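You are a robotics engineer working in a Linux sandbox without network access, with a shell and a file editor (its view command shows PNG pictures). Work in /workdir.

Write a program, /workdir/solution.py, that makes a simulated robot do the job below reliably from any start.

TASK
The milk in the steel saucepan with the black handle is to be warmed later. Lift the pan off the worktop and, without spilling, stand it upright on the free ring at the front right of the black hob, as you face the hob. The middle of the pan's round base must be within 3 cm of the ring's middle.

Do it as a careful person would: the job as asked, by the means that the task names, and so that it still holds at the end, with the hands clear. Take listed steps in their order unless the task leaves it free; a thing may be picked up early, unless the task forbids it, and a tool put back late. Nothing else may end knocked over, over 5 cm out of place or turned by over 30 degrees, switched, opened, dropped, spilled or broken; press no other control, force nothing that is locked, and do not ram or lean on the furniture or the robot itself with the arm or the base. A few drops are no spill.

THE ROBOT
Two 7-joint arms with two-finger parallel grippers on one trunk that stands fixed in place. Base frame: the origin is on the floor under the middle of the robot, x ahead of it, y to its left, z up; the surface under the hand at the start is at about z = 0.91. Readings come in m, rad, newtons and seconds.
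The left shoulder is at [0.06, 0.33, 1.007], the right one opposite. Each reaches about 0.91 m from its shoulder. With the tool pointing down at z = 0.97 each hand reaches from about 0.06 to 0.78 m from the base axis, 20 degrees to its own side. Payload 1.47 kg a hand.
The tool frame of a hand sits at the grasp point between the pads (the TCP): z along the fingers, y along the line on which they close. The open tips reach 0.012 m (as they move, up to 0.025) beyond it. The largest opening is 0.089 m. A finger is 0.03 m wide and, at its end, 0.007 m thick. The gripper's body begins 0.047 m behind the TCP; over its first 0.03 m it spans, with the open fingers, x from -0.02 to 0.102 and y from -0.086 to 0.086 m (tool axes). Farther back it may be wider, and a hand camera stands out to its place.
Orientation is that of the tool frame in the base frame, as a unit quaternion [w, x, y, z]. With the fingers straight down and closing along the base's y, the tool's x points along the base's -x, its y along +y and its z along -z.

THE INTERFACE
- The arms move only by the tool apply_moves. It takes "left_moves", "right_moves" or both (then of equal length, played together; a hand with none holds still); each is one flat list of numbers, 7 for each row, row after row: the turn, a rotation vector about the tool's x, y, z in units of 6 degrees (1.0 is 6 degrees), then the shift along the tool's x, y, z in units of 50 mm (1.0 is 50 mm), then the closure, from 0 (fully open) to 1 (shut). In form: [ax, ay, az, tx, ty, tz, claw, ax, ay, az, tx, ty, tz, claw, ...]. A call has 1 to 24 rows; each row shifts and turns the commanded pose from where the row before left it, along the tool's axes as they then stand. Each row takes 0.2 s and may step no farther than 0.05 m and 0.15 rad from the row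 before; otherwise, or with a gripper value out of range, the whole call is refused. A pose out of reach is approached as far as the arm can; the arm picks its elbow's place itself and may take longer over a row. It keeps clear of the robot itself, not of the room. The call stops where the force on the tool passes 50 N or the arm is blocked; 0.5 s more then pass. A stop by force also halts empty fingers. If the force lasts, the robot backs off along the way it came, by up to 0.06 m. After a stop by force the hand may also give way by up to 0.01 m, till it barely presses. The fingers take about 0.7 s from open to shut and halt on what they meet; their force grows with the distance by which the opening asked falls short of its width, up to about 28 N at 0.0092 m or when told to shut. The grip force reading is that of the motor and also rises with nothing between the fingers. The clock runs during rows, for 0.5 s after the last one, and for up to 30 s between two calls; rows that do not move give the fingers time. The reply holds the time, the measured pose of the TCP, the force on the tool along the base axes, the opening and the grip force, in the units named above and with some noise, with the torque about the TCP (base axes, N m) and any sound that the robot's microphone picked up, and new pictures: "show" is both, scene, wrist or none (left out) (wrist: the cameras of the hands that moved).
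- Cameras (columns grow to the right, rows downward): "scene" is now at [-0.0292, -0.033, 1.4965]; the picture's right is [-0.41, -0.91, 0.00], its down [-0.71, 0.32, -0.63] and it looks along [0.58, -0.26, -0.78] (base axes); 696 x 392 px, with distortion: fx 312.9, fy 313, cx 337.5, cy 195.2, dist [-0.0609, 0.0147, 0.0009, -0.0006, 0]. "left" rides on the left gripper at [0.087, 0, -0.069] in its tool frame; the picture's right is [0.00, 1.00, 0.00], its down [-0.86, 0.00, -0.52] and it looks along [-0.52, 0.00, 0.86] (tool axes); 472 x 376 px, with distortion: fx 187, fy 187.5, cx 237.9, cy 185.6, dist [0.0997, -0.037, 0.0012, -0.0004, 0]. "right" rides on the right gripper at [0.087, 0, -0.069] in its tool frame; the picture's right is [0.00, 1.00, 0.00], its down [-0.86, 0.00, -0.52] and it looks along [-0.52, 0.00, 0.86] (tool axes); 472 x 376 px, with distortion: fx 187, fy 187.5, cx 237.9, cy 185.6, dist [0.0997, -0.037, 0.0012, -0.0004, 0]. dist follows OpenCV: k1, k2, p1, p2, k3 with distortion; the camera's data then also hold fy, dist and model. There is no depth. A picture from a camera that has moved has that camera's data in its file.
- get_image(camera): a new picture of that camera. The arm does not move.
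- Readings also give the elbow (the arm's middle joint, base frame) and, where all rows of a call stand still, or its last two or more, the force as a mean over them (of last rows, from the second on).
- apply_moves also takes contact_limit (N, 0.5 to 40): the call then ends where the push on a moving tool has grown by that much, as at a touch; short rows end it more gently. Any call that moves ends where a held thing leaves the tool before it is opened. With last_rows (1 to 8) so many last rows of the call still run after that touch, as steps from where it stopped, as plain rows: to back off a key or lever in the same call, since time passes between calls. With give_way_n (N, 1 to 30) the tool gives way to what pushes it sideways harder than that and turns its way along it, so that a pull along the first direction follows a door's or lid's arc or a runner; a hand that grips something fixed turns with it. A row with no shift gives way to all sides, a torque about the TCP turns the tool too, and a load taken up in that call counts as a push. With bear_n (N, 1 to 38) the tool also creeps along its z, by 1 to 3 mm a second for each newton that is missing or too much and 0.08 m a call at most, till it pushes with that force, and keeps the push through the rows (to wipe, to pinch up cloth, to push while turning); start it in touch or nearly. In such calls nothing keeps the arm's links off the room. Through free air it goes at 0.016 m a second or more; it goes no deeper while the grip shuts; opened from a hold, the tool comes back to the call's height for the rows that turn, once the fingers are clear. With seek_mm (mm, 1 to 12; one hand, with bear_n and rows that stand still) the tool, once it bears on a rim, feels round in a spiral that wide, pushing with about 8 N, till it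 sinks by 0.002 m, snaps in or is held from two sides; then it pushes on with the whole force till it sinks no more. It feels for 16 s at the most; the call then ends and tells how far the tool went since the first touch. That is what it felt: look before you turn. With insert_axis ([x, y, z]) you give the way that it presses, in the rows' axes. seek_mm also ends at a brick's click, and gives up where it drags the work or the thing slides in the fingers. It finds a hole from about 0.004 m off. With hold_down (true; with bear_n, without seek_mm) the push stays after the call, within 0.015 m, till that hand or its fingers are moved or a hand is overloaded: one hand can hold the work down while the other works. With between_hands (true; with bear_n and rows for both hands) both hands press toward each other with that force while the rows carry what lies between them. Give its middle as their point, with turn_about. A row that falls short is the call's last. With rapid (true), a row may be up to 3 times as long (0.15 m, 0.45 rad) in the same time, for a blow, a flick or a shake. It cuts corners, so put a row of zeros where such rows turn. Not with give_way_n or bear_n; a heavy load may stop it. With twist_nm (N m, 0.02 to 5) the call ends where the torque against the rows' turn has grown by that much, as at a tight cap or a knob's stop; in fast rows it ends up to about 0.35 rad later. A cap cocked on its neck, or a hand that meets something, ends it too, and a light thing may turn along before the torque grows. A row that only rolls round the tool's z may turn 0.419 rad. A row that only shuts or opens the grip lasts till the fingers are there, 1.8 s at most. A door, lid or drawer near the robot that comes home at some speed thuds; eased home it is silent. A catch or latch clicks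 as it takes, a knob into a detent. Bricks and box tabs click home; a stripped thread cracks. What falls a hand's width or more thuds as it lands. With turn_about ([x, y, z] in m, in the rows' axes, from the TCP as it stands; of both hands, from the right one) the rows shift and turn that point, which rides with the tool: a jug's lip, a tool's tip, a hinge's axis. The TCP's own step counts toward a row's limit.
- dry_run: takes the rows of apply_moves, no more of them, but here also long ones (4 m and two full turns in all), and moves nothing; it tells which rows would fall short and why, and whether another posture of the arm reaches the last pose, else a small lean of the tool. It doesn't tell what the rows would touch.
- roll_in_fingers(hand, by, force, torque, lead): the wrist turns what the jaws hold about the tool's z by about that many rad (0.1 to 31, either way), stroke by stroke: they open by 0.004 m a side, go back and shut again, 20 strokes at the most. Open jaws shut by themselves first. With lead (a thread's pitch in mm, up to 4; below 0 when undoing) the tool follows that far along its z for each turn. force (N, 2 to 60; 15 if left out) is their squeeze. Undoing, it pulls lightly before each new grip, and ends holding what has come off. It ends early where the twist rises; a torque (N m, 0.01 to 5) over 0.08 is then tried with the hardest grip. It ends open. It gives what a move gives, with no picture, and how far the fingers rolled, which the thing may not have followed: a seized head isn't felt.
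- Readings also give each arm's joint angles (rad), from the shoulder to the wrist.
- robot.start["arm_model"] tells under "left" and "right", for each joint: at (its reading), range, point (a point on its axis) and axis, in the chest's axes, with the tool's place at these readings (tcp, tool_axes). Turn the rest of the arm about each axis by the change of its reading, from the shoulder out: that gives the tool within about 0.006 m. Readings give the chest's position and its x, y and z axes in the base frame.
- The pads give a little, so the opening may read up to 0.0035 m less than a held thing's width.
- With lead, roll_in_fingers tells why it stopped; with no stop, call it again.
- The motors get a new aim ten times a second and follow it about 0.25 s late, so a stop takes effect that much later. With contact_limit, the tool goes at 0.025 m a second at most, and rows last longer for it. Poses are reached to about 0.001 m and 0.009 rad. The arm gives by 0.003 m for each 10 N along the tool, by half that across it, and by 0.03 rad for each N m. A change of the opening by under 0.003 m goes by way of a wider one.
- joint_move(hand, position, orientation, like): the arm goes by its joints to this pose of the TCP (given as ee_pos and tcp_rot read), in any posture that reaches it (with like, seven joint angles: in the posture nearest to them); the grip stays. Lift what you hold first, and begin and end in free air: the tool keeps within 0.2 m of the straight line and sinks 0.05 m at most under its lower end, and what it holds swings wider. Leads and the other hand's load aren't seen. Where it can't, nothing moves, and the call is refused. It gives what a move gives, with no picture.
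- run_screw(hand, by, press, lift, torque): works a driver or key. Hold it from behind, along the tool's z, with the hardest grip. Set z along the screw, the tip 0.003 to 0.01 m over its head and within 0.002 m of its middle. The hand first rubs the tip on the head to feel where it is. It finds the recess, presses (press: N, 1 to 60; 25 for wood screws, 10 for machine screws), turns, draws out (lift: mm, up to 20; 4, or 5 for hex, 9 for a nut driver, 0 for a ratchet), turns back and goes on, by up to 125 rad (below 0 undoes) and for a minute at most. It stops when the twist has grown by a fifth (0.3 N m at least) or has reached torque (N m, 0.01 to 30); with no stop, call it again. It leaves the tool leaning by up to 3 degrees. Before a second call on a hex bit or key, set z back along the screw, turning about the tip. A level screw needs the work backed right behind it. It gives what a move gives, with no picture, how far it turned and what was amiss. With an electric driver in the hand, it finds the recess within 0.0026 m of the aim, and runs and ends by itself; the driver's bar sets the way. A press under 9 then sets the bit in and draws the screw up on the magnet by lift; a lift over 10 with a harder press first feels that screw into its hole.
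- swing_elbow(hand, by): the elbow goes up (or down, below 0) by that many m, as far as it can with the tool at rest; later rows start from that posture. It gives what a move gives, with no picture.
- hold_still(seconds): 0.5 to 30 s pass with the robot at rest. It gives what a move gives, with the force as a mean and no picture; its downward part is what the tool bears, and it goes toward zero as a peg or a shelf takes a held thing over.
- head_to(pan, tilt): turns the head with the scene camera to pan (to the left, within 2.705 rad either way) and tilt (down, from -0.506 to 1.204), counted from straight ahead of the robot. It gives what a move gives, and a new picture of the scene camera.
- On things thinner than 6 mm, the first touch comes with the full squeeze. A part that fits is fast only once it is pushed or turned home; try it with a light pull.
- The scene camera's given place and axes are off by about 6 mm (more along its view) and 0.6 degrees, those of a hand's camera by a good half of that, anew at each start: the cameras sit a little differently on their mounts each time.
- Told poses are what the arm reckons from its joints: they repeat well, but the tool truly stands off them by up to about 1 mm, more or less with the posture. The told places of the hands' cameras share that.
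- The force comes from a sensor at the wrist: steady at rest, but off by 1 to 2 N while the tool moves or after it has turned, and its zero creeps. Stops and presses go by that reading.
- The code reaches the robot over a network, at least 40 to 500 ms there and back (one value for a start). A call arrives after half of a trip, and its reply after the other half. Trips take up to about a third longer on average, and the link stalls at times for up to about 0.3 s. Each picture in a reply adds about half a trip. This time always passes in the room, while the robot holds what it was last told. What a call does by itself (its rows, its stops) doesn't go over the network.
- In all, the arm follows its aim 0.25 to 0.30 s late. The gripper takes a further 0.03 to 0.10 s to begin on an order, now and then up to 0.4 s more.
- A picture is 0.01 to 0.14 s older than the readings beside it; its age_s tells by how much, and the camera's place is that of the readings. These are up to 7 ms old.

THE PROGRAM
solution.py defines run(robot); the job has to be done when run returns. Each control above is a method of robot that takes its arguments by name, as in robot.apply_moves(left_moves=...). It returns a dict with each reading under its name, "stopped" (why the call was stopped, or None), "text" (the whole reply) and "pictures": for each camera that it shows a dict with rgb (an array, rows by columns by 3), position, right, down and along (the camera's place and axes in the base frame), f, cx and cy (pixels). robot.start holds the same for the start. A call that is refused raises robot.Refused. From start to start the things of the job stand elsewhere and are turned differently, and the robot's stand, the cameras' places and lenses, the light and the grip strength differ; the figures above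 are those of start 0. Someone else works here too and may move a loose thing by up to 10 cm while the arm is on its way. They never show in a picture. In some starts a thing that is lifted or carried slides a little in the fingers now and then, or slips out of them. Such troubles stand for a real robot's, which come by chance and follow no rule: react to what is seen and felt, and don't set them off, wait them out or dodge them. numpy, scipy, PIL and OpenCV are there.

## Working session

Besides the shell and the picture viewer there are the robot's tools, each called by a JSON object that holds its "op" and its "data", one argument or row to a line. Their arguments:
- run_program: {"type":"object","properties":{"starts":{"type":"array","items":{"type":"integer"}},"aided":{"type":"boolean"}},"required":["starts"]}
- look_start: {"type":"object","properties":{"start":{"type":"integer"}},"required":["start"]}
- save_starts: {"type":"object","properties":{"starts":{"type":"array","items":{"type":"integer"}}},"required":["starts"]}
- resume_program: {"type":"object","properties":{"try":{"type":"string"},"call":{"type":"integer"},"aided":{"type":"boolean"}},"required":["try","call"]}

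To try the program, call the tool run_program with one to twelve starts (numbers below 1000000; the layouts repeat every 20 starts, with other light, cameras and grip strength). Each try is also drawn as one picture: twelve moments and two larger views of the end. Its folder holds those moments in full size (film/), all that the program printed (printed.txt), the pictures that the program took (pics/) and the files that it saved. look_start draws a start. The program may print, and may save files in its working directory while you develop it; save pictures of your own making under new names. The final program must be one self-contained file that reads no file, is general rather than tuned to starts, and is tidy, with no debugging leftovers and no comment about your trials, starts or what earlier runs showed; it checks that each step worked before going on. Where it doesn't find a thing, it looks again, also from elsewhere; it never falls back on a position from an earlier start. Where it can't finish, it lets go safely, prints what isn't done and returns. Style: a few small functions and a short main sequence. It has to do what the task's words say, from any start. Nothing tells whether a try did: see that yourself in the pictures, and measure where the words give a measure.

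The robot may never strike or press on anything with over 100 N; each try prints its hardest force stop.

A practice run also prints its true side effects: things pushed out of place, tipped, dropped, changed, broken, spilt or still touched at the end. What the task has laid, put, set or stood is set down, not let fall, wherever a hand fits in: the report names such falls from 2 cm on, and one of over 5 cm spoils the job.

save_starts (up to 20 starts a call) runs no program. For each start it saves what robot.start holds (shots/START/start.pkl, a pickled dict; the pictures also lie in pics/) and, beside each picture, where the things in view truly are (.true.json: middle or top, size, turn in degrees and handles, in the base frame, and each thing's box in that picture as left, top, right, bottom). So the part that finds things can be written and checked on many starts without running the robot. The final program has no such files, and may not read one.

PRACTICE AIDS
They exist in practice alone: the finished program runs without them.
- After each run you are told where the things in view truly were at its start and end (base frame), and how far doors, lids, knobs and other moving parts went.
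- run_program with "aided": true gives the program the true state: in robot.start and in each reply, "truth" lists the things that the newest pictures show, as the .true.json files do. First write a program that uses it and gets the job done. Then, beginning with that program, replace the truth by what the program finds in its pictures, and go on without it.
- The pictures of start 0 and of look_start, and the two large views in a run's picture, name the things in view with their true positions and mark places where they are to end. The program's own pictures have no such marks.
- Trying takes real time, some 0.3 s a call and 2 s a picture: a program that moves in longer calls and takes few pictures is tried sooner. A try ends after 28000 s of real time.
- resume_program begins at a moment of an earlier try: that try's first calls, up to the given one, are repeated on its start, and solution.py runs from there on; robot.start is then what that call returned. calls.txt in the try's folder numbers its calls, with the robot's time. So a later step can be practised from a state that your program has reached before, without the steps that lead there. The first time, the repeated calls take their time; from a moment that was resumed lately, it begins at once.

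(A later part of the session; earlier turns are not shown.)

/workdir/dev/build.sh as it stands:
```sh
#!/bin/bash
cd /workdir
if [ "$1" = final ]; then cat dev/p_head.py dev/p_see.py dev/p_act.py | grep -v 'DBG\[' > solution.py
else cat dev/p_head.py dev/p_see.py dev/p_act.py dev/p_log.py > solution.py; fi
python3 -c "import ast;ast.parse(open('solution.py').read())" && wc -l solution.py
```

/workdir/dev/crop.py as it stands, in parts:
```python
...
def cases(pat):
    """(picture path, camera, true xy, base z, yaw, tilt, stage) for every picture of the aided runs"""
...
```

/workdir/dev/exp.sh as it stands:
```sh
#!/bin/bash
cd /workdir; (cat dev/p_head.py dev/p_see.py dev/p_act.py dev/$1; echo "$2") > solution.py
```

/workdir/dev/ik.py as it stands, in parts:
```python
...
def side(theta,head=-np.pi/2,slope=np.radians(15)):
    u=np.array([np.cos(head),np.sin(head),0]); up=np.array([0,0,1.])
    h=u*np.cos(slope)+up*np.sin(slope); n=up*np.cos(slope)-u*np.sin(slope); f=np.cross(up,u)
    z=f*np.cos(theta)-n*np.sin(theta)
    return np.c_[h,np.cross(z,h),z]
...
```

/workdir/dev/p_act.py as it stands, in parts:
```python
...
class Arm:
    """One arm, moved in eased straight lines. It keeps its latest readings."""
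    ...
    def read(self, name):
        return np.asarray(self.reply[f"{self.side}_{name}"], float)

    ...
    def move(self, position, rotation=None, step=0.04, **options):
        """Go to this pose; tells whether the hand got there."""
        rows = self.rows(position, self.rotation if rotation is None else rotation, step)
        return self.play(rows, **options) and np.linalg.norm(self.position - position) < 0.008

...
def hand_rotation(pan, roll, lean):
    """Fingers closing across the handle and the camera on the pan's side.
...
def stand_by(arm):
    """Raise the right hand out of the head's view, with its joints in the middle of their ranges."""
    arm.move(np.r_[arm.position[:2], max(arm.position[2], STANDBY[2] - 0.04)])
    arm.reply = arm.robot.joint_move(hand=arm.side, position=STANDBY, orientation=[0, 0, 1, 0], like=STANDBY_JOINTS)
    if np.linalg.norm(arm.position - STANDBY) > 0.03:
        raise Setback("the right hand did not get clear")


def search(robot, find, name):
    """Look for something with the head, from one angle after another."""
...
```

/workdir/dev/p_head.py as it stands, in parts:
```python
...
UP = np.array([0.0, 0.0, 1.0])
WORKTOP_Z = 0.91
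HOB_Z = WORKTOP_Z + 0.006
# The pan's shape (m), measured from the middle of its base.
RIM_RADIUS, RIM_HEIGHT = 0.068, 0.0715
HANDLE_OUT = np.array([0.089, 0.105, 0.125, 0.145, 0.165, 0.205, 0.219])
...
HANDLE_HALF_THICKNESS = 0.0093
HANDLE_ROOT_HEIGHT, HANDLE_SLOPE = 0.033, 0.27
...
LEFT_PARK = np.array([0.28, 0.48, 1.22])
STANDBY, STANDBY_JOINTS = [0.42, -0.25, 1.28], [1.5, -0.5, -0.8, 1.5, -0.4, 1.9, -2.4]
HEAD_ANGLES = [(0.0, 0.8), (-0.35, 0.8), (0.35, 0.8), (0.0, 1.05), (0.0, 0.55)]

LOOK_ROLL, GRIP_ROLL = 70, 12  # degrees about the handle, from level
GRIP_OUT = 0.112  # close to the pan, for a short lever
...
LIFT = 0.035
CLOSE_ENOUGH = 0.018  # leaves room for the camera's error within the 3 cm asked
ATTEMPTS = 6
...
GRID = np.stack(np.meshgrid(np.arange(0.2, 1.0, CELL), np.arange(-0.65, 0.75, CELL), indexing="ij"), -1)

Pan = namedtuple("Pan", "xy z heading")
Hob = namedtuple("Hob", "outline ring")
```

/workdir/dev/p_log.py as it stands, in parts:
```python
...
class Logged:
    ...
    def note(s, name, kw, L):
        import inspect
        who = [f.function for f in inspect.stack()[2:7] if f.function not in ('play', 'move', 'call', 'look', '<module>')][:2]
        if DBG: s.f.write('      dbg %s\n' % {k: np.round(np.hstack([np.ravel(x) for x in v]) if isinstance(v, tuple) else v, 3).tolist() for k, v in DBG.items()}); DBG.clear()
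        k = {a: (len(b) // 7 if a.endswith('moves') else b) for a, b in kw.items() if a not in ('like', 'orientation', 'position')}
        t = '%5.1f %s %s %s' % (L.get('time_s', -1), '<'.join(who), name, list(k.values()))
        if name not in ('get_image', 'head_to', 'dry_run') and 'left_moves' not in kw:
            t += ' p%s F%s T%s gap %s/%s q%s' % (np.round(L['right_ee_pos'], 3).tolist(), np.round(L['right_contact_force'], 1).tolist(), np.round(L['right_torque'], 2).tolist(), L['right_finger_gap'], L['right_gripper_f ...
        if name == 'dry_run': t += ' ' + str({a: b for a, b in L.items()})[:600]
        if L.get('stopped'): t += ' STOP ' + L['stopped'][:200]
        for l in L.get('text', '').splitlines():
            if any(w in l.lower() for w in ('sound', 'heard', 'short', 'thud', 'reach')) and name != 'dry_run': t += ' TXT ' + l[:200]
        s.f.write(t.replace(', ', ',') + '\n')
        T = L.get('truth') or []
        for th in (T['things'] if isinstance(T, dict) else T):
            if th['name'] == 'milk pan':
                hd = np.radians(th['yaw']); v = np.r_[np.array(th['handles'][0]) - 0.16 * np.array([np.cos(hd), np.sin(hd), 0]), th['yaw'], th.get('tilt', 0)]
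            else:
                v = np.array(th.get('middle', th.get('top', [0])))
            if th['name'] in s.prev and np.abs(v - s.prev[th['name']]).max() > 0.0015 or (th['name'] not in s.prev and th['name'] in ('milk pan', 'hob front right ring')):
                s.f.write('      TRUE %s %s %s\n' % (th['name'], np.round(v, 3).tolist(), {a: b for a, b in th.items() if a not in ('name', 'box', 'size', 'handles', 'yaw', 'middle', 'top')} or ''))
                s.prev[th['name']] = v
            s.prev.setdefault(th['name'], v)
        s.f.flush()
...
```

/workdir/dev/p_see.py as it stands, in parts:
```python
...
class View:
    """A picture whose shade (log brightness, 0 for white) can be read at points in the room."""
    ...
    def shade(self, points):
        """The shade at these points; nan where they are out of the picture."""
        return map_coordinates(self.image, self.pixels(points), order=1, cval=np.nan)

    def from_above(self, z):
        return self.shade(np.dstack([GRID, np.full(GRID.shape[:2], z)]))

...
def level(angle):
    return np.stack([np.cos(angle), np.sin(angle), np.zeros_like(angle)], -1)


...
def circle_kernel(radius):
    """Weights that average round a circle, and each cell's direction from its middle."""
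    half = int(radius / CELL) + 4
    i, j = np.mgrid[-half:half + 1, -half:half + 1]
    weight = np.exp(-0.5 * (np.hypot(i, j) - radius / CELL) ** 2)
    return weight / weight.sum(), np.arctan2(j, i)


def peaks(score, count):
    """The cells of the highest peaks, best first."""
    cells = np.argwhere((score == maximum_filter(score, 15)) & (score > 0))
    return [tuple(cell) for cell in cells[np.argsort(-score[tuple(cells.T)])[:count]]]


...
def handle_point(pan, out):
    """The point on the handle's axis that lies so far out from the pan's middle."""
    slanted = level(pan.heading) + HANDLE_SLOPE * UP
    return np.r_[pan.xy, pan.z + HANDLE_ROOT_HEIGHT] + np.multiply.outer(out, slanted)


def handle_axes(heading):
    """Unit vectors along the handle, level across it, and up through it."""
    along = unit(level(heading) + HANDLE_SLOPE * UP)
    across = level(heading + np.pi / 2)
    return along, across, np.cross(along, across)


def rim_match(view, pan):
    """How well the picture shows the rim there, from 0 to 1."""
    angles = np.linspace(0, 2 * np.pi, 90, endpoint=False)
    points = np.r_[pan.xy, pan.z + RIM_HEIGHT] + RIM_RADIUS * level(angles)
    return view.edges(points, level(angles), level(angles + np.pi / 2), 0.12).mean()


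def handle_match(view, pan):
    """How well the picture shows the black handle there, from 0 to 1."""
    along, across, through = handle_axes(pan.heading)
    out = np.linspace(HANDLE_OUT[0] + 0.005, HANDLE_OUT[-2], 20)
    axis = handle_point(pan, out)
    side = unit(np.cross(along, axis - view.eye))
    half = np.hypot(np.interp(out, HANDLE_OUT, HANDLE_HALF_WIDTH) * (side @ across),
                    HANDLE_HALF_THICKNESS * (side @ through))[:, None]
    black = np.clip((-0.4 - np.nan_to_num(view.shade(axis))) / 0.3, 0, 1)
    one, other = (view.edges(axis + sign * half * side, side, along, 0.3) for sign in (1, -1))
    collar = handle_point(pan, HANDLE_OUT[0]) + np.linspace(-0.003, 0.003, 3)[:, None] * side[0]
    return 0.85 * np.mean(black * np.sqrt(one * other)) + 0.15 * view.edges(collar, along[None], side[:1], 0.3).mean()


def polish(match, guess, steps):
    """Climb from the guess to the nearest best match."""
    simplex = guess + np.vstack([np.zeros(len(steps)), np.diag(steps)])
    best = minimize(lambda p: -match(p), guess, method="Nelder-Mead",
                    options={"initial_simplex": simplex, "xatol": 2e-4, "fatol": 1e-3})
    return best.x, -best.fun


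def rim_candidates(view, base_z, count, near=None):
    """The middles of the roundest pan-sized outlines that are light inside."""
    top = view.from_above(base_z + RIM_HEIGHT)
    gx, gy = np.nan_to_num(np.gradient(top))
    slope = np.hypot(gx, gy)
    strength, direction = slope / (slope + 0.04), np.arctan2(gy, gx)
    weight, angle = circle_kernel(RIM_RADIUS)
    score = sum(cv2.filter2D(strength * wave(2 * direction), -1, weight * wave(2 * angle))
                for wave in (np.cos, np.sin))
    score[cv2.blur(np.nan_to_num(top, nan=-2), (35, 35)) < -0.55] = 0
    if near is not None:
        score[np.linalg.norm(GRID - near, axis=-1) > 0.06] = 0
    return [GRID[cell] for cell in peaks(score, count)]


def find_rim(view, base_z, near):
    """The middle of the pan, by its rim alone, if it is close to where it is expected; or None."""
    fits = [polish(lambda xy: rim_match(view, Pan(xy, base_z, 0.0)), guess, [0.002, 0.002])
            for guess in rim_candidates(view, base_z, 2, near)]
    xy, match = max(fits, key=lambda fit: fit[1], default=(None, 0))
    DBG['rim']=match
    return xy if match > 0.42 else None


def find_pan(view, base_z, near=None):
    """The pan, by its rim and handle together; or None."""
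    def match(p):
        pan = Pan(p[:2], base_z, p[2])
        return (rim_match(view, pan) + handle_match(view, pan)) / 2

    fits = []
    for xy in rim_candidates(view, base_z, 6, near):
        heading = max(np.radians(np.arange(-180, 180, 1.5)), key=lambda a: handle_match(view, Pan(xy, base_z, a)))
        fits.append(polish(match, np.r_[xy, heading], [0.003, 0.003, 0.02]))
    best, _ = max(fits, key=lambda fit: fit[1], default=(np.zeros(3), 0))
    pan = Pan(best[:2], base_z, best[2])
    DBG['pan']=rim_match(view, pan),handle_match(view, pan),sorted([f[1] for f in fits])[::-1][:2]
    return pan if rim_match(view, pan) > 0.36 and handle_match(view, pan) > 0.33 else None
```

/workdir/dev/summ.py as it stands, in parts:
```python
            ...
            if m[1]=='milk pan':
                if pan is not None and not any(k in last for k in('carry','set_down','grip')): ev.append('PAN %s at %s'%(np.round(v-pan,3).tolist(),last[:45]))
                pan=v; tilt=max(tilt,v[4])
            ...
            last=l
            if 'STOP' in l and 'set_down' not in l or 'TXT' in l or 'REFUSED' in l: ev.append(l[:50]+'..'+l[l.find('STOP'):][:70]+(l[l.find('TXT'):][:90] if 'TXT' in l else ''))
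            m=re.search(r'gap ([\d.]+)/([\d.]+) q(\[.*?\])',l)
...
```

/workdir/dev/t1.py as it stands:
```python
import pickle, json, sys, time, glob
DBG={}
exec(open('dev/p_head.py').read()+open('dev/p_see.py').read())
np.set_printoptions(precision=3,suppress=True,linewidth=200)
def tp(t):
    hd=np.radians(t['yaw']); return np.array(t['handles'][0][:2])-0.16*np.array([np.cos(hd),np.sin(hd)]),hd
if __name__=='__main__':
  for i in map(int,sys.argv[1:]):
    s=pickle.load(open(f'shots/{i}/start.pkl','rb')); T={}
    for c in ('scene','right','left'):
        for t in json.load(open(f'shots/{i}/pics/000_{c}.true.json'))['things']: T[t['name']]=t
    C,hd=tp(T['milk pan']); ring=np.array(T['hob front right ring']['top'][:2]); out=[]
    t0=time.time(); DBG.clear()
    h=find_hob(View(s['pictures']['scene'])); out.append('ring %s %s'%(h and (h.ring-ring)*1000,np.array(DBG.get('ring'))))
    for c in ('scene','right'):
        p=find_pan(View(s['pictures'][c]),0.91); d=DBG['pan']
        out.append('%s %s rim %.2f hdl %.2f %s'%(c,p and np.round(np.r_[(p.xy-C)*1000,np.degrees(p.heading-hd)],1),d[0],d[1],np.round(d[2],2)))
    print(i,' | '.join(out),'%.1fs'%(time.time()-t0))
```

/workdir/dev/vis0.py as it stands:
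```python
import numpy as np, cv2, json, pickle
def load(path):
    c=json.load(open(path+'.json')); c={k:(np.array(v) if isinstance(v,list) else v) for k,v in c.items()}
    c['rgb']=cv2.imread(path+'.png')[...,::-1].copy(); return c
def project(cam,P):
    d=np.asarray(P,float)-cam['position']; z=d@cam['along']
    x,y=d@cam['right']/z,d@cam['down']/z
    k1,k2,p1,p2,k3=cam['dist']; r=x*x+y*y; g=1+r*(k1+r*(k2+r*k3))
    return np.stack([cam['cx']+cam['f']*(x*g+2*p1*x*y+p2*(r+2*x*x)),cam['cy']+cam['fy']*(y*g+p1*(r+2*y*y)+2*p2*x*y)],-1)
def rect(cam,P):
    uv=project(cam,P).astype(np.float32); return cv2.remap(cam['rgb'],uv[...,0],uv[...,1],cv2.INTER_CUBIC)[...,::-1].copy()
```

View /workdir/dev/z.png

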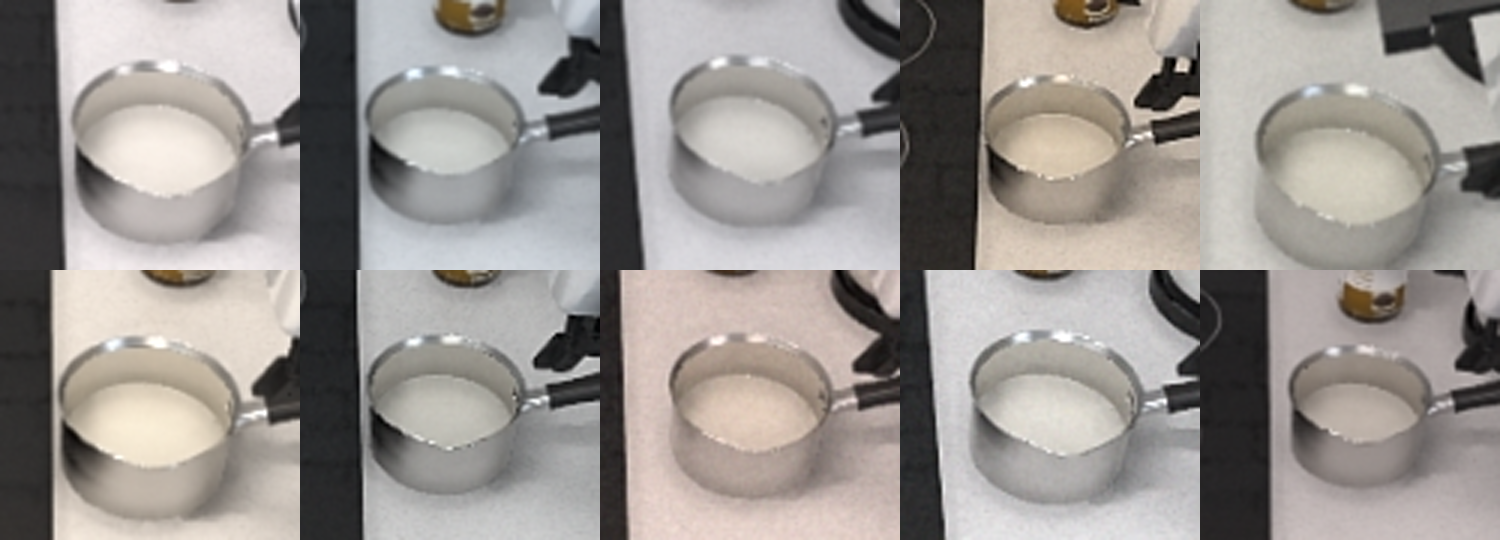

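```bash
cd /workdir && python3 - <<'E'
s=open('dev/p_see.py').read()
s=s.replace('''def handle_match(view, pan):''','''def milk_contrast(view, pan):
    """How much lighter the picture is where the milk should be than on the far wall above it."""
    away = pan.xy - view.eye[:2]
    arc = RIM_RADIUS * level(np.arctan2(away[1], away[0]) + np.linspace(-0.7, 0.7, 15))
    milk = view.shade(np.r_[pan.xy, pan.z + MILK_HEIGHT] + 0.55 * arc)
    wall = view.shade(np.r_[pan.xy, pan.z + (MILK_HEIGHT + RIM_HEIGHT) / 2] + 0.93 * arc)
    return np.median(np.nan_to_num(milk - wall))


def handle_match(view, pan):''')
open('dev/p_see.py','w').write(s)
s=open('dev/p_head.py').read()
s=s.replace("RIM_RADIUS, RIM_HEIGHT = 0.068, 0.0715","RIM_RADIUS, RIM_HEIGHT, MILK_HEIGHT = 0.068, 0.0715, 0.031")
open('dev/p_head.py','w').write(s)
E
cat > dev/t2.py <<'E'
import sys; sys.path.insert(0,'dev')
import t1,numpy as np
from crop import cases,load
from multiprocessing import Pool
def one(c):
    f,cam,xy,z,yaw,tilt,st=c; v=t1.View(load(f)); out=[]
    for g in t1.rim_candidates(v,z,8):
        raw=t1.milk_contrast(v,t1.Pan(g,z,0))
        p,m=t1.polish(lambda q:t1.rim_match(v,t1.Pan(q,z,0.)),g,[.002,.002])
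        out.append((np.linalg.norm(p-xy),m,t1.milk_contrast(v,t1.Pan(p,z,0)),raw,np.linalg.norm(p-g)))
    return f,cam,st,np.array(out)
R=Pool(8).map(one,list(cases('runs/00[78]_*')))
for cam in('scene','right'):
    T=[];F=[]
    for f,c,st,o in R:
        if c!=cam: continue
        good=np.flatnonzero(o[:,0]<0.028)
        if not len(good): print('MISS',f,st,np.round(o[:3],2).tolist()); continue
        T.append(np.r_[o[good[0]],good[0]]); F+=[(r,f) for r in o if r[0]>=0.028]
    T=np.array(T); print(cam,len(T),'true min',np.round(T.min(0),3),'max',np.round(T.max(0),3),'contrast pct',np.round(np.percentile(T[:,2],[1,5,50]),2))
    F=[x for x in F if x[0][2]>0.05 and x[0][1]>0.3]; print(' false passing',len(F),'near',[(np.round(r,2).tolist(),f[9:]) for r,f in F if r[0]<0.12][:6]); print(' worst',sorted([np.round(r[:3],2).tolist() for r,f in F],key=lambda r:-r[1])[:6])
E
nproc; time OMP_NUM_THREADS=1 python3 dev/t2.py
```

```text
2
MISS runs/008_start108/pics/005_scene search<run [[0.2, 0.51, -0.02, -0.02, 0.0], [0.03, 0.45, 0.19, 0.19, 0.0], [0.17, 0.47, -0.09, -0.09, 0.0]]
MISS runs/008_start108/pics/006_scene search<run [[0.2, 0.51, -0.02, -0.01, 0.0], [0.03, 0.45, 0.19, 0.19, 0.0], [0.17, 0.48, -0.08, -0.09, 0.0]]
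MISS runs/008_start108/pics/009_scene check_unmoved<measure_from_above [[0.03, 0.46, 0.2, 0.2, 0.0], [0.08, 0.35, 0.05, 0.05, 0.0], [0.35, 0.32, -0.04, -0.03, 0.0]]
MISS runs/008_start108/pics/013_scene check_unmoved<take_handle [[0.03, 0.48, 0.19, 0.19, 0.0], [0.2, 0.48, -0.03, -0.02, 0.0], [0.08, 0.34, 0.06, 0.05, 0.0]]
MISS runs/008_start108/pics/015_scene check_unmoved<take_handle [[0.03, 0.48, 0.19, 0.19, 0.0], [0.2, 0.51, -0.01, -0.01, 0.0], [0.17, 0.48, -0.09, -0.1, 0.0]]
MISS runs/008_start108/pics/017_scene check_unmoved<take_handle [[0.2, 0.51, -0.02, -0.01, 0.0], [0.03, 0.46, 0.19, 0.2, 0.0], [0.07, 0.34, 0.08, 0.09, 0.0]]
scene 123 true min [0.002 0.435 0.128 0.12  0.    0.   ] max [0.026 0.845 0.251 0.26  0.004 2.   ] contrast pct [0.13 0.14 0.19]
 false passing 20 near []
 worst [[0.13, 0.37, 0.29], [0.13, 0.37, 0.07], [0.14, 0.36, 0.06], [0.55, 0.36, 0.45], [0.27, 0.35, 0.26], [0.22, 0.35, 0.07]]
right 13 true min [0.001 0.385 0.183 0.189 0.    0.   ] max [0.009 0.491 0.232 0.228 0.003 0.   ] contrast pct [0.18 0.19 0.22]
 false passing 5 near []
 worst [[0.37, 0.37, 0.05], [0.22, 0.35, 1.27], [0.34, 0.32, 0.06], [0.13, 0.31, 0.08], [0.21, 0.3, 0.08]]
real	0m21.332s
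user	0m36.329s
sys	0m5.315s
```

```bash
cd /workdir && python3 - <<'E'
s=open('dev/p_see.py').read()
a=s.index('def rim_candidates'); b=s.index('def find_rim')
s=s[:a]+'''def rim_candidates(view, base_z, near=None):
    """The middles of the roundest pan-sized outlines that have milk inside."""
    top = view.from_above(base_z + RIM_HEIGHT)
    gx, gy = np.nan_to_num(np.gradient(top))
    slope = np.hypot(gx, gy)
    strength, direction = slope / (slope + 0.04), np.arctan2(gy, gx)
    weight, angle = circle_kernel(RIM_RADIUS)
    score = sum(cv2.filter2D(strength * wave(2 * direction), -1, weight * wave(2 * angle))
                for wave in (np.cos, np.sin))
    score[cv2.blur(np.nan_to_num(top, nan=-2), (35, 35)) < -0.55] = 0
    if near is not None:
        score[np.linalg.norm(GRID - near, axis=-1) > 0.08] = 0
    middles = [GRID[cell] for cell in peaks(score, 15)]
    return [xy for xy in middles if milk_contrast(view, Pan(xy, base_z, 0.0)) > 0.07][:3]


'''+s[b:]
s=s.replace("rim_candidates(view, base_z, 2, near)","rim_candidates(view, base_z, near)").replace("rim_candidates(view, base_z, 6, near)","rim_candidates(view, base_z, near)")
s=s.replace("return xy if match > 0.42 else None","return xy if match > 0.33 else None").replace("rim_match(view, pan) > 0.36 and handle_match(view, pan) > 0.33","rim_match(view, pan) > 0.3 and handle_match(view, pan) > 0.3")
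open('dev/p_see.py','w').write(s)
E
cat > dev/x2.py <<'E'


DBG = {}
def run(robot):
    right, left = Arm(robot, "right"), Arm(robot, "left")
    left.move(LEFT_PARK); stand_by(right)
    f = open('dry.txt', 'w'); first = True
    for x, y in [(0.39, -0.11), (0.42, -0.22), (0.44, -0.04), (0.49, -0.26), (0.73, -0.1)]:
        pan = Pan(np.array([x, y]), 0.91, -np.pi / 2)
        R = hand_rotation(pan, 70, 30); right.move(handle_point(pan, 0.06) + R.apply([0.04, 0, -0.15]) + 0.08 * UP, R)
        for hd in (-120, -90, -60):
            pan = Pan(np.array([x, y]), 0.91, np.radians(hd)); out = []
            for lean in (20, 30, 38, 45):
                R = hand_rotation(pan, 12, lean); before = handle_point(pan, 0.118) - R.apply([0, 0, 0.065])
                rows = right.rows(before, R, 0.04)
                if len(rows) > 24: out.append('long'); continue
                L = robot.dry_run(right_moves=np.ravel(rows).tolist())
                f.write('%s %s %s %s %s\n' % (x, y, hd, lean, L))
        stand_by(right)
E
dev/exp.sh x2.py ""; python3 dev/t1.py $(seq 0 19) | cut -c1-170
```

```text
0 ring [-15.   1.] [0.785 0.274] | scene [-15.1   1.3   0.7] rim 0.54 hdl 0.75 [0.64] | right [ 1.1  2.6 -0.1] rim 0.51 hdl 0.74 [0.63 0.31] 3.0s
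1 ring [13.  1.] [0.807 0.312] | scene [13.3 -3.6  0.2] rim 0.44 hdl 0.69 [0.56] | right [-2.4 -1.5  1.2] rim 0.37 hdl 0.64 [0.51 0.26] 2.9s
2 ring [-9.  7.] [0.825 0.271] | scene [-10.7   5.5   1.5] rim 0.56 hdl 0.64 [0.6  0.33] | right None rim 0.23 hdl 0.24 [0.24 0.16] 3.0s
3 ring [ -5. -11.] [0.766 0.292] | scene [ -4.6 -12.9   0.5] rim 0.50 hdl 0.74 [0.62 0.31] | right [-5.8 -3.5  1.3] rim 0.45 hdl 0.64 [0.55 0.26] 3.4s
4 ring [11. -1.] [0.867 0.283] | scene [ 8.1 -3.4  1.5] rim 0.49 hdl 0.63 [0.56] | right [  58.6 -402.8  103.5] rim 0.35 hdl 0.31 [0.33 0.29] 3.2s
5 ring [-7. -5.] [0.714 0.276] | scene [-8.9 -3.1  1.2] rim 0.49 hdl 0.60 [0.54] | right [-7.7  2.5  1. ] rim 0.44 hdl 0.51 [0.48 0.27] 3.4s
6 ring [5. 5.] [0.807 0.291] | scene [2.2 4.5 0.8] rim 0.48 hdl 0.50 [0.49] | right [-7.3 -2.4  1.3] rim 0.47 hdl 0.48 [0.47 0.23] 3.2s
7 ring [-5.  3.] [0.704 0.278] | scene [-10.7   0.5  -0.3] rim 0.54 hdl 0.74 [0.64] | right None rim 0.23 hdl 0.13 [0.18 0.16] 2.8s
8 ring [ 5. -3.] [0.787 0.297] | scene [ 0.9 -2.5  0.6] rim 0.52 hdl 0.76 [0.64] | right [-2.  -2.1  0.4] rim 0.49 hdl 0.74 [0.62 0.33] 2.9s
9 ring [10.  7.] [0.719 0.295] | scene [4.4 3.4 0.9] rim 0.49 hdl 0.63 [0.56 0.32] | right [-1.4 -2.4  1.1] rim 0.57 hdl 0.57 [0.57 0.32] 3.5s
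10 ring [7. 3.] [0.692 0.299] | scene [5.1 4.4 1.1] rim 0.50 hdl 0.58 [0.54 0.34] | right [-1.5 -0.4  0.7] rim 0.55 hdl 0.60 [0.58 0.27] 3.3s
11 ring [-13.  -3.] [0.696 0.287] | scene [-13.6  -0.8   0.9] rim 0.53 hdl 0.76 [0.65] | right [-0.6 -1.5  1.3] rim 0.49 hdl 0.73 [0.61 0.36] 3.1s
12 ring [25.  9.] [0.863 0.314] | scene [19.9  3.2  3.2] rim 0.45 hdl 0.69 [0.57 0.29] | right [-12.2  -0.1   1.2] rim 0.47 hdl 0.64 [0.56 0.33] 3.3s
13 ring [-17.   1.] [0.685 0.272] | scene [-19.4   7.4   1.7] rim 0.51 hdl 0.47 [0.49 0.36] | right [ 0.4 -2.4  0.7] rim 0.44 hdl 0.62 [0.53] 2.7s
14 ring [-2.  5.] [0.861 0.274] | scene [-4.9  7.2  1.3] rim 0.53 hdl 0.76 [0.64] | right None rim 0.45 hdl 0.22 [0.33 0.26] 3.0s
15 ring [1. 3.] [0.789 0.299] | scene [ 0.2 -0.5  1.1] rim 0.49 hdl 0.46 [0.48 0.33] | right [ 0.7 -5.   0.6] rim 0.43 hdl 0.47 [0.45 0.22] 3.1s
16 ring [ 5. 11.] [0.793 0.295] | scene [ 3.4 10.3  0.7] rim 0.48 hdl 0.48 [0.48 0.27] | right [-0.5 -1.7  0.5] rim 0.44 hdl 0.47 [0.46 0.36] 3.3s
17 ring [11. -3.] [0.592 0.284] | scene [ 4.8 -4.9  0.1] rim 0.50 hdl 0.60 [0.55 0.38] | right [-5.3  2.4  0.9] rim 0.55 hdl 0.56 [0.56 0.26] 3.2s
18 ring [-9. -9.] [0.835 0.298] | scene [-9.2 -8.5  1.8] rim 0.45 hdl 0.47 [0.46] | right [ 3.5 -2.6  1.1] rim 0.48 hdl 0.57 [0.53 0.27] 3.0s
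19 ring [-15.  -3.] [0.812 0.292] | scene [-13.5  -1.2   1.2] rim 0.49 hdl 0.46 [0.47 0.34] | right [-0.5  1.1  0.7] rim 0.45 hdl 0.41 [0.43 0.3 ] 3.0s
```

{"op": "run_program", "data": {
  "starts": [18],
  "aided": true
}}

```text
start 18: the program ran to its end; ended at 68 s after 78 calls; force stops 0; side effects: none; picture: runs/010_start18/film.png
truly, at the start (base frame, m): milk pan middle [0.633, -0.227, 0.959], turned -90.0 degrees; hob front right ring top [0.627, 0.079, 0.916], turned -90.0 degrees; hob three zone key middle [0.472, 0.136, 0.916], slid to -0.0 (shut 0.0, open 0.002); hob two zone key middle [0.472, 0.176, 0.916], slid to -0.0 (shut 0.0, open 0.002); hob four zone key middle [0.472, 0.096, 0.916], slid to -0.0 (shut 0.0, open 0.002); hob one zone key middle [0.472, 0.216, 0.916], slid to -0.0 (shut 0.0, open 0.002); hob plus key middle [0.472, 0.276, 0.916], slid to -0.0 (shut 0.0, open 0.002); hob minus key middle [0.472, 0.316, 0.916], slid to -0.0 (shut 0.0, open 0.002); hob power key middle [0.472, 0.356, 0.916], slid to -0.0 (shut 0.0, open 0.002); oven temperature dial middle [0.365, 0.057, 0.816], turned to 0.0 degrees (shut 0.0, open 260.0); teaspoon middle [0.47, -0.4, 0.917], turned -80.0 degrees
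truly, at the end (base frame, m): milk pan middle [0.633, -0.227, 0.959], turned -90.0 degrees; hob front right ring top [0.627, 0.079, 0.916], turned -90.0 degrees; hob power key middle [0.472, 0.356, 0.916], slid to -0.0 (shut 0.0, open 0.002); hob minus key middle [0.472, 0.316, 0.916], slid to -0.0 (shut 0.0, open 0.002); teaspoon middle [0.47, -0.4, 0.917], turned -80.0 degrees; hob plus key middle [0.472, 0.276, 0.916], slid to -0.0 (shut 0.0, open 0.002); oven mode dial middle [0.365, 0.397, 0.816], turned to 0.0 degrees (shut 0.0, open 270.0); mug middle [0.61, -0.468, 0.957], turned -90.0 degrees; kettle lid middle [0.81, -0.386, 1.125], turned to -0.0 degrees (shut 0.0, open 82.0); hob one zone key middle [0.472, 0.216, 0.916], slid to -0.0 (shut 0.0, open 0.002)
truly, parts that move: hob three zone key slides from 0 (shut) to 2 (open) mm: -0 at the start, -0 to -0 on the way, -0 at the end; hob two zone key slides from 0 (shut) to 2 (open) mm: -0 at the start, -0 to -0 on the way, -0 at the end; hob four zone key slides from 0 (shut) to 2 (open) mm: -0 at the start, -0 to -0 on the way, -0 at the end; hob one zone key slides from 0 (shut) to 2 (open) mm: -0 at the start, -0 to -0 on the way, -0 at the end; hob plus key slides from 0 (shut) to 2 (open) mm: -0 at the start, -0 to -0 on the way, -0 at the end; hob minus key slides from 0 (shut) to 2 (open) mm: -0 at the start, -0 to -0 on the way, -0 at the end; hob power key slides from 0 (shut) to 2 (open) mm: -0 at the start, -0 to -0 on the way, -0 at the end; oven temperature dial turns from 0 (shut) to 260 (open) degrees: 0 at the start, 0 to 0 on the way, 0 at the end
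```

```bash
cd /workdir && head -1 runs/010_start18/dry.txt | cut -c1-700; tail -1 runs/010_start18/dry.txt | cut -c1-400; python3 - <<'E'
import ast,re
prev=None
for l in open('/workdir/runs/010_start18/dry.txt'):
    a=l.split(' ',4); t=a[4]
    if a[:3]!=prev: print(); print(*a[:3],end=': '); prev=a[:3]
    m=re.search(r'\(row \d+: ([^)]{0,45})',t)
    print(a[3],(m[1] if m else 'ok' if 'short' not in t else 'S'),end=' | ')
E
```

```text
0.39 -0.11 -120 20 {'stopped': None, 'text': 'every row is in reach', 'every row is in reach': '', 'truth': [{'name': 'milk pan', 'centre': [0.633, -0.227, 0.959], 'size': [0.288, 0.145, 0.098], 'yaw': -90.0, 'tilt': 0, 'foot_top_z': [0.91, 1.008], 'handles': [[0.637, -0.312, 0.986]]}, {'name': 'hob front right ring', 'top': [0.627, 0.079, 0.916], 'size': [0.12, 0.12], 'yaw': -90.0}, {'name': 'hob power key', 'centre': [0.472, 0.356, 0.916], 'handles': [[0.472, 0.356, 0.918]], 'moves': 'slides', 'axis': [0.0, 0.0, -1.0], 'now': -0.0, 'shut_open': [0.0, 0.002]}, {'name': 'teaspoon', 'centre': [0.47, -0.4, 0.917], 'size': [0.14, 0.029, 0.014], 'yaw': -80.0, 'tilt': 0, 'foot_top_z': [0.91, 0.92
0.73 -0.1 -60 45 {'stopped': None, 'text': 'every row is in reach', 'every row is in reach': '', 'truth': [{'name': 'milk pan', 'centre': [0.633, -0.227, 0.959], 'size': [0.288, 0.145, 0.098], 'yaw': -90.0, 'tilt': 0, 'foot_top_z': [0.91, 1.008], 'handles': [[0.637, -0.312, 0.986]]}, {'name': 'hob front right ring', 'top': [0.627, 0.079, 0.916], 'size': [0.12, 0.12], 'yaw': -90.0}, {'name': 'lid',

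0.39 -0.11 -120: 20 ok | 30 the arm would meet the robot's body; short by | 38 joint 4 at its end (1 is at the shoulder | 45 joint 4 at its end (1 is at the shoulder | 
0.39 -0.11 -90: 20 joint 4 at its end (1 is at the shoulder | 30 joint 2, 4 at its end (1 is at the shoulder | 38 joint 4 at its end (1 is at the shoulder | 45 joint 2, 4 at its end (1 is at the shoulder | 
0.39 -0.11 -60: 20 ok | 30 ok | 38 ok | 45 ok | 
0.42 -0.22 -120: 20 joint 4 at its end (1 is at the shoulder | 30 joint 2, 4 at its end (1 is at the shoulder | 38 joint 2, 4 at its end (1 is at the shoulder | 45 joint 2, 4 at its end (1 is at the shoulder | 
0.42 -0.22 -90: 20 joint 2, 4 at its end (1 is at the shoulder | 30 the arm would meet the robot's body; short by | 38 ok | 45 ok | 
0.42 -0.22 -60: 20 ok | 30 ok | 38 ok | 45 ok | 
0.44 -0.04 -120: 20 ok | 30 ok | 38 ok | 45 joint 4 at its end (1 is at the shoulder | 
0.44 -0.04 -90: 20 ok | 30 ok | 38 ok | 45 ok | 
0.44 -0.04 -60: 20 ok | 30 ok | 38 ok | 45 ok | 
0.49 -0.26 -120: 20 joint 4 at its end (1 is at the shoulder | 30 joint 4 at its end (1 is at the shoulder | 38 joint 2, 4 at its end (1 is at the shoulder | 45 joint 2, 4 at its end (1 is at the shoulder | 
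0.49 -0.26 -90: 20 ok | 30 ok | 38 ok | 45 ok | 
0.49 -0.26 -60: 20 ok | 30 ok | 38 ok | 45 ok | 
0.73 -0.1 -120: 20 ok | 30 ok | 38 ok | 45 ok | 
0.73 -0.1 -90: 20 ok | 30 ok | 38 ok | 45 ok | 
0.73 -0.1 -60: 20 ok | 30 ok | 38 ok | 45 ok | 
```

```bash
cd /workdir && python3 - <<'E'
import pickle,numpy as np
print([ (np.round(s['left_ee_pos'],2).tolist(),round(s['left_joint angles'][6],1)) for s in (pickle.load(open(f'shots/{i}/start.pkl','rb')) for i in range(20))])
E
cat > dev/p_act.py <<'E'


# ---------------------------------------------------------------- moving

class Setback(Exception):
    """A step did not work."""


def line(start, end, count, closure):
    """So many rows of a straight, eased move between two poses."""
    shift, turn = end.position - start.position, (start.rotation.inv() * end.rotation).as_rotvec()
    ticks = np.linspace(0, 1, count + 1)
    ticks = ticks * ticks * (3 - 2 * ticks)
    rows = []
    for begin, part in zip(ticks, np.diff(ticks)):
        tool = start.rotation * Rotation.from_rotvec(begin * turn)
        rows.append([*(part * turn / np.radians(6)), *tool.inv().apply(part * shift / 0.05), closure])
    return rows


def shifted(pose, shift):
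    return Pose(pose.position + shift, pose.rotation)


class Arm:
    """One arm, with its latest readings and the way by which it came in."""

    def __init__(self, robot, side):
        self.robot, self.side, self.reply = robot, side, robot.start
        self.closure, self.empty_force, self.trail = 0.0, 0.0, []

    def read(self, name):
        return np.asarray(self.reply[f"{self.side}_{name}"], float)

    @property
    def pose(self):
        return Pose(self.read("ee_pos"), Rotation.from_quat(np.roll(self.read("tcp_rot"), -1)))

    def moves(self, rows):
        return {f"{self.side}_moves": np.ravel(rows).tolist()}

    def can_reach(self, poses):
        rows = [line(start, end, 1, self.closure) for start, end in zip([self.pose, *poses], poses)]
        return "every row is in reach" in self.robot.dry_run(**self.moves(rows))["text"]

    def move(self, goal, step=0.04, **options):
        """Go to the pose, by that much a row at most. Tells whether the hand got there."""
        start = self.pose
        steps = max(np.linalg.norm(goal.position - start.position) / step,
                    (start.rotation.inv() * goal.rotation).magnitude() / 0.13)
        rows = line(start, goal, int(1.5 * steps) + 1, self.closure)
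        for first in range(0, len(rows), 24):
            self.reply = self.robot.apply_moves(**self.moves(rows[first:first + 24]), **options)
            if self.reply["stopped"]:
                return False
        return np.linalg.norm(self.pose.position - goal.position) < 0.008

    def advance(self, goal, **options):
        """A move that retreat() undoes."""
        start = self.pose
        arrived = self.move(goal, **options)
        self.trail.append(shifted(start, -self.pose.position))
        return arrived

    def retreat(self):
        """Undo the advances, from wherever the hand is now."""
        while self.trail:
            self.move(shifted(self.trail.pop(), self.pose.position), step=0.02)

    def grip(self, closure, stages=1):
        closures, self.closure = np.linspace(self.closure, closure, stages + 1)[1:], closure
        self.reply = self.robot.apply_moves(**self.moves([[0] * 6 + [c] for c in [*closures, closure, closure]]))

    def load(self):
        """The weight that the hand bears (N)."""
        self.reply = self.robot.hold_still(seconds=0.5)
        return self.empty_force - self.read("contact_force")[2]

    def tare(self):
        self.empty_force -= self.load()


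def hand_pose(pan, out, roll, lean, back=0.0):
    """The hand at the handle, or that far back from it, with its camera on the pan's side.

    With no roll the fingers come level from the side, with 90 degrees from above.
    The lean points them toward the pan, which keeps the camera off its wall.
    """
    along, across, through = handle_axes(pan.heading)
    square = Rotation.from_matrix(np.column_stack([-along, through, across]))
    rotation = square * Rotation.from_euler("XY", [roll, lean], degrees=True)
    return Pose(handle_point(pan, out) - GRIP_SHORT * across - rotation.apply([0, 0, back]), rotation)


# ---------------------------------------------------------------- the steps

def stand_by(arm):
    """Raise the right hand out of the head's view, with its joints clear of their ends."""
    arm.move(shifted(arm.pose, max(STANDBY[2] - 0.04 - arm.pose.position[2], 0) * UP))
    arm.reply = arm.robot.joint_move(hand=arm.side, position=STANDBY, orientation=[0, 0, 1, 0], like=STANDBY_JOINTS)
    if np.linalg.norm(arm.pose.position - STANDBY) > 0.03:
        raise Setback("the right hand did not get clear")


def clear_view(left, right):
    left.move(Pose(LEFT_PARK, left.pose.rotation))
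    if np.linalg.norm(left.pose.position - LEFT_PARK) > 0.1:
        raise Setback("the left hand did not get clear")
    stand_by(right)


def look(robot, camera):
    return View(robot.get_image(camera=camera)["pictures"][camera])


def search(robot, find, name):
    """Look for something with the head, from one angle after another."""
    for angle, tilt in HEAD_ANGLES:
        found = find(View(robot.head_to(pan=angle, tilt=tilt)["pictures"]["scene"]))
        if found is not None:
            return found
    raise Setback(f"the {name} is not to be seen")


def check_unmoved(robot, seen):
    now = find_rim(look(robot, "scene"), seen.z, seen.xy)
    if now is None or np.linalg.norm(now - seen.xy) > 0.008:
        raise Setback("the pan is no longer where it was")


def measure_closely(arm, seen):
    """The pan as the hand's camera finds it from above, which is truer than the head's view."""
    for roll in LOOK_ROLLS:
        arm.move(hand_pose(seen, 0.012, roll, 30, back=0.173))
        check_unmoved(arm.robot, seen)
        pan = find_pan(look(arm.robot, arm.side), seen.z, seen.xy)
        if pan is not None:
            return pan
    raise Setback("the hand's camera does not find the pan")


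def plan_way_in(arm, pan):
    """Two poses in reach: just before the handle, and round it."""
    for lean in LEANS:
        way = [hand_pose(pan, GRIP_OUT, ENTRY_ROLL, lean, back=0.06), hand_pose(pan, GRIP_OUT, GRIP_ROLL, lean)]
        if arm.can_reach(way):
            return way
    raise Setback("the handle is out of reach")


def grips_handle(arm):
    return abs(arm.read("finger_gap") - 2 * HANDLE_HALF_THICKNESS) < 0.005


def take_handle(arm, seen):
    before, hold = plan_way_in(arm, measure_closely(arm, seen))
    arm.grip(AJAR)
    for pose, options in ((before, {"step": 0.02}), (hold, {"contact_limit": 5})):
        if not arm.advance(pose, **options):
            raise Setback("the fingers did not get round the handle")
        check_unmoved(arm.robot, seen)
    arm.tare()
    arm.grip(1.0)
    if not grips_handle(arm):
        raise Setback("the fingers did not shut on the handle")


def carry(arm, shift, rotation, step):
    """Move the held pan in short legs, and feel after each that it still hangs in the fingers."""
    start, legs = Pose(arm.pose.position, rotation), int(np.linalg.norm(shift) / 0.1) + 1
    for leg in range(1, legs + 1):
        arrived = arm.move(shifted(start, shift * leg / legs), step)
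        if arm.load() < BORNE or not grips_handle(arm):
            raise Setback("the pan has slipped in the fingers")
        if not arrived:
            raise Setback("the carry fell short")


def bring_over_ring(arm, seen, ring):
    rotation = arm.pose.rotation
    carry(arm, LIFT * UP, rotation, 0.006)
    carry(arm, np.r_[ring - seen.xy, 0], rotation, 0.012)
    for _ in range(3):
        middle = find_rim(look(arm.robot, "scene"), seen.z + LIFT - 0.003, ring)
        if middle is None or np.linalg.norm(ring - middle) < 0.005:
            return
        carry(arm, np.r_[ring - middle, 0], rotation, 0.008)


def set_down(arm):
    """Lower the pan by touch until what is under it takes its weight."""
    position, rotation = arm.pose
    lowest = Pose(np.r_[position[:2], WORKTOP_Z + HANDLE_ROOT_HEIGHT + HANDLE_SLOPE * GRIP_OUT - 0.002], rotation)
    for _ in range(6):
        if arm.move(lowest, step=0.003, contact_limit=3) and arm.load() > BORNE or arm.load() < BORNE:
            return


def let_go(arm):
    """Set down whatever is held, open slowly and take the hand away."""
    if arm.closure > AJAR and arm.read("finger_gap") > 0.008:
        set_down(arm)
        arm.grip(AJAR, stages=6)
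    arm.retreat()
    arm.grip(0.0)
    stand_by(arm)


def run(robot):
    left, right = Arm(robot, "left"), Arm(robot, "right")
    try:
        clear_view(left, right)
        hob = search(robot, find_hob, "hob")
        for attempts_left in range(ATTEMPTS, -1, -1):
            seen = search(robot, lambda view: find_standing_pan(view, hob), "pan")
            miss = np.linalg.norm(seen.xy - hob.ring)
            if miss < CLOSE_ENOUGH:
                print(f"Done: the pan stands {1000 * miss:.0f} mm from the middle of the ring.")
                return
            if not attempts_left:
                raise Setback(f"the pan stands {100 * miss:.1f} cm from the middle of the ring")
            try:
                take_handle(right, seen)
                bring_over_ring(right, seen, hob.ring)
            except (Setback, robot.Refused) as why:
                print(f"Starting over: {why}.")
            let_go(right)
    except (Setback, robot.Refused) as why:
        print(f"Not done: {why}.")
E
cat >> dev/p_see.py <<'E'


def find_standing_pan(view, hob):
    """The pan, whether it stands on the worktop or on the hob; or None."""
    pan = find_pan(view, WORKTOP_Z)
    if pan is not None and cv2.pointPolygonTest(hob.outline, pan.xy.tolist(), True) > -0.02:
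        return find_pan(view, HOB_Z, pan.xy)
    return pan
E
python3 - <<'E'
s=open('/workdir/dev/p_head.py').read()
a=s.index('LOOK_ROLL, GRIP_ROLL'); b=s.index('CLOSE_ENOUGH')
s=s[:a]+'''# The hand at the handle; for roll and lean (degrees) see hand_pose.
LOOK_ROLLS = (70, 55, 85)
ENTRY_ROLL, GRIP_ROLL = 32, 12  # any flatter, and the wrist would be down on the worktop
LEANS = (30, 36, 42, 23)
GRIP_OUT = 0.118  # close to the pan, for a short lever
GRIP_SHORT = 0.003  # short of the handle's axis, so that it lies on the middle of the pads
AJAR = 0.42  # the closure that lets the lower finger pass between handle and worktop

LIFT = 0.035
BORNE = 4.0  # N; with more than this on the hand, the pan hangs free
'''+s[b:]
s=s.replace('Pan = namedtuple','Pose = namedtuple("Pose", "position rotation")\nPan = namedtuple')
open('/workdir/dev/p_head.py','w').write(s)
s=open('/workdir/dev/p_log.py').read()
s=s.replace("str({a: b for a, b in L.items()})[:600]","L['text'][:150]").replace("('play', 'move',","('play', 'advance', 'move',")
open('/workdir/dev/p_log.py','w').write(s)
s=open('/workdir/dev/summ.py').read()
s=s.replace("if 'STOP' in l and","if 'dry_run' in l and 'every row' not in l: ev.append(l[:170])\n            if 'STOP' in l and").replace("'carry','set_down','grip'","'carry','set_down','grip','load'")
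open('/workdir/dev/summ.py','w').write(s)
E
dev/build.sh
```

```text
[([0.37, 0.13, 1.14], -2.5), ([0.37, 0.11, 1.15], -2.5), ([0.33, 0.22, 1.16], -2.5), ([0.37, 0.14, 1.16], -2.5), ([0.35, 0.18, 1.17], -2.4), ([0.35, 0.17, 1.14], -2.4), ([0.38, 0.08, 1.14], -2.5), ([0.34, 0.19, 1.18], -2.4), ([0.37, 0.14, 1.18], -2.4), ([0.35, 0.17, 1.15], -2.4), ([0.36, 0.16, 1.14], -2.5), ([0.37, 0.12, 1.14], -2.4), ([0.38, 0.1, 1.18], -2.5), ([0.36, 0.15, 1.16], -2.4), ([0.35, 0.18, 1.21], -2.4), ([0.36, 0.15, 1.16], -2.4), ([0.36, 0.16, 1.14], -2.4), ([0.35, 0.18, 1.14], -2.5), ([0.36, 0.15, 1.21], -2.5), ([0.35, 0.18, 1.23], -2.5)]
514 solution.py
```

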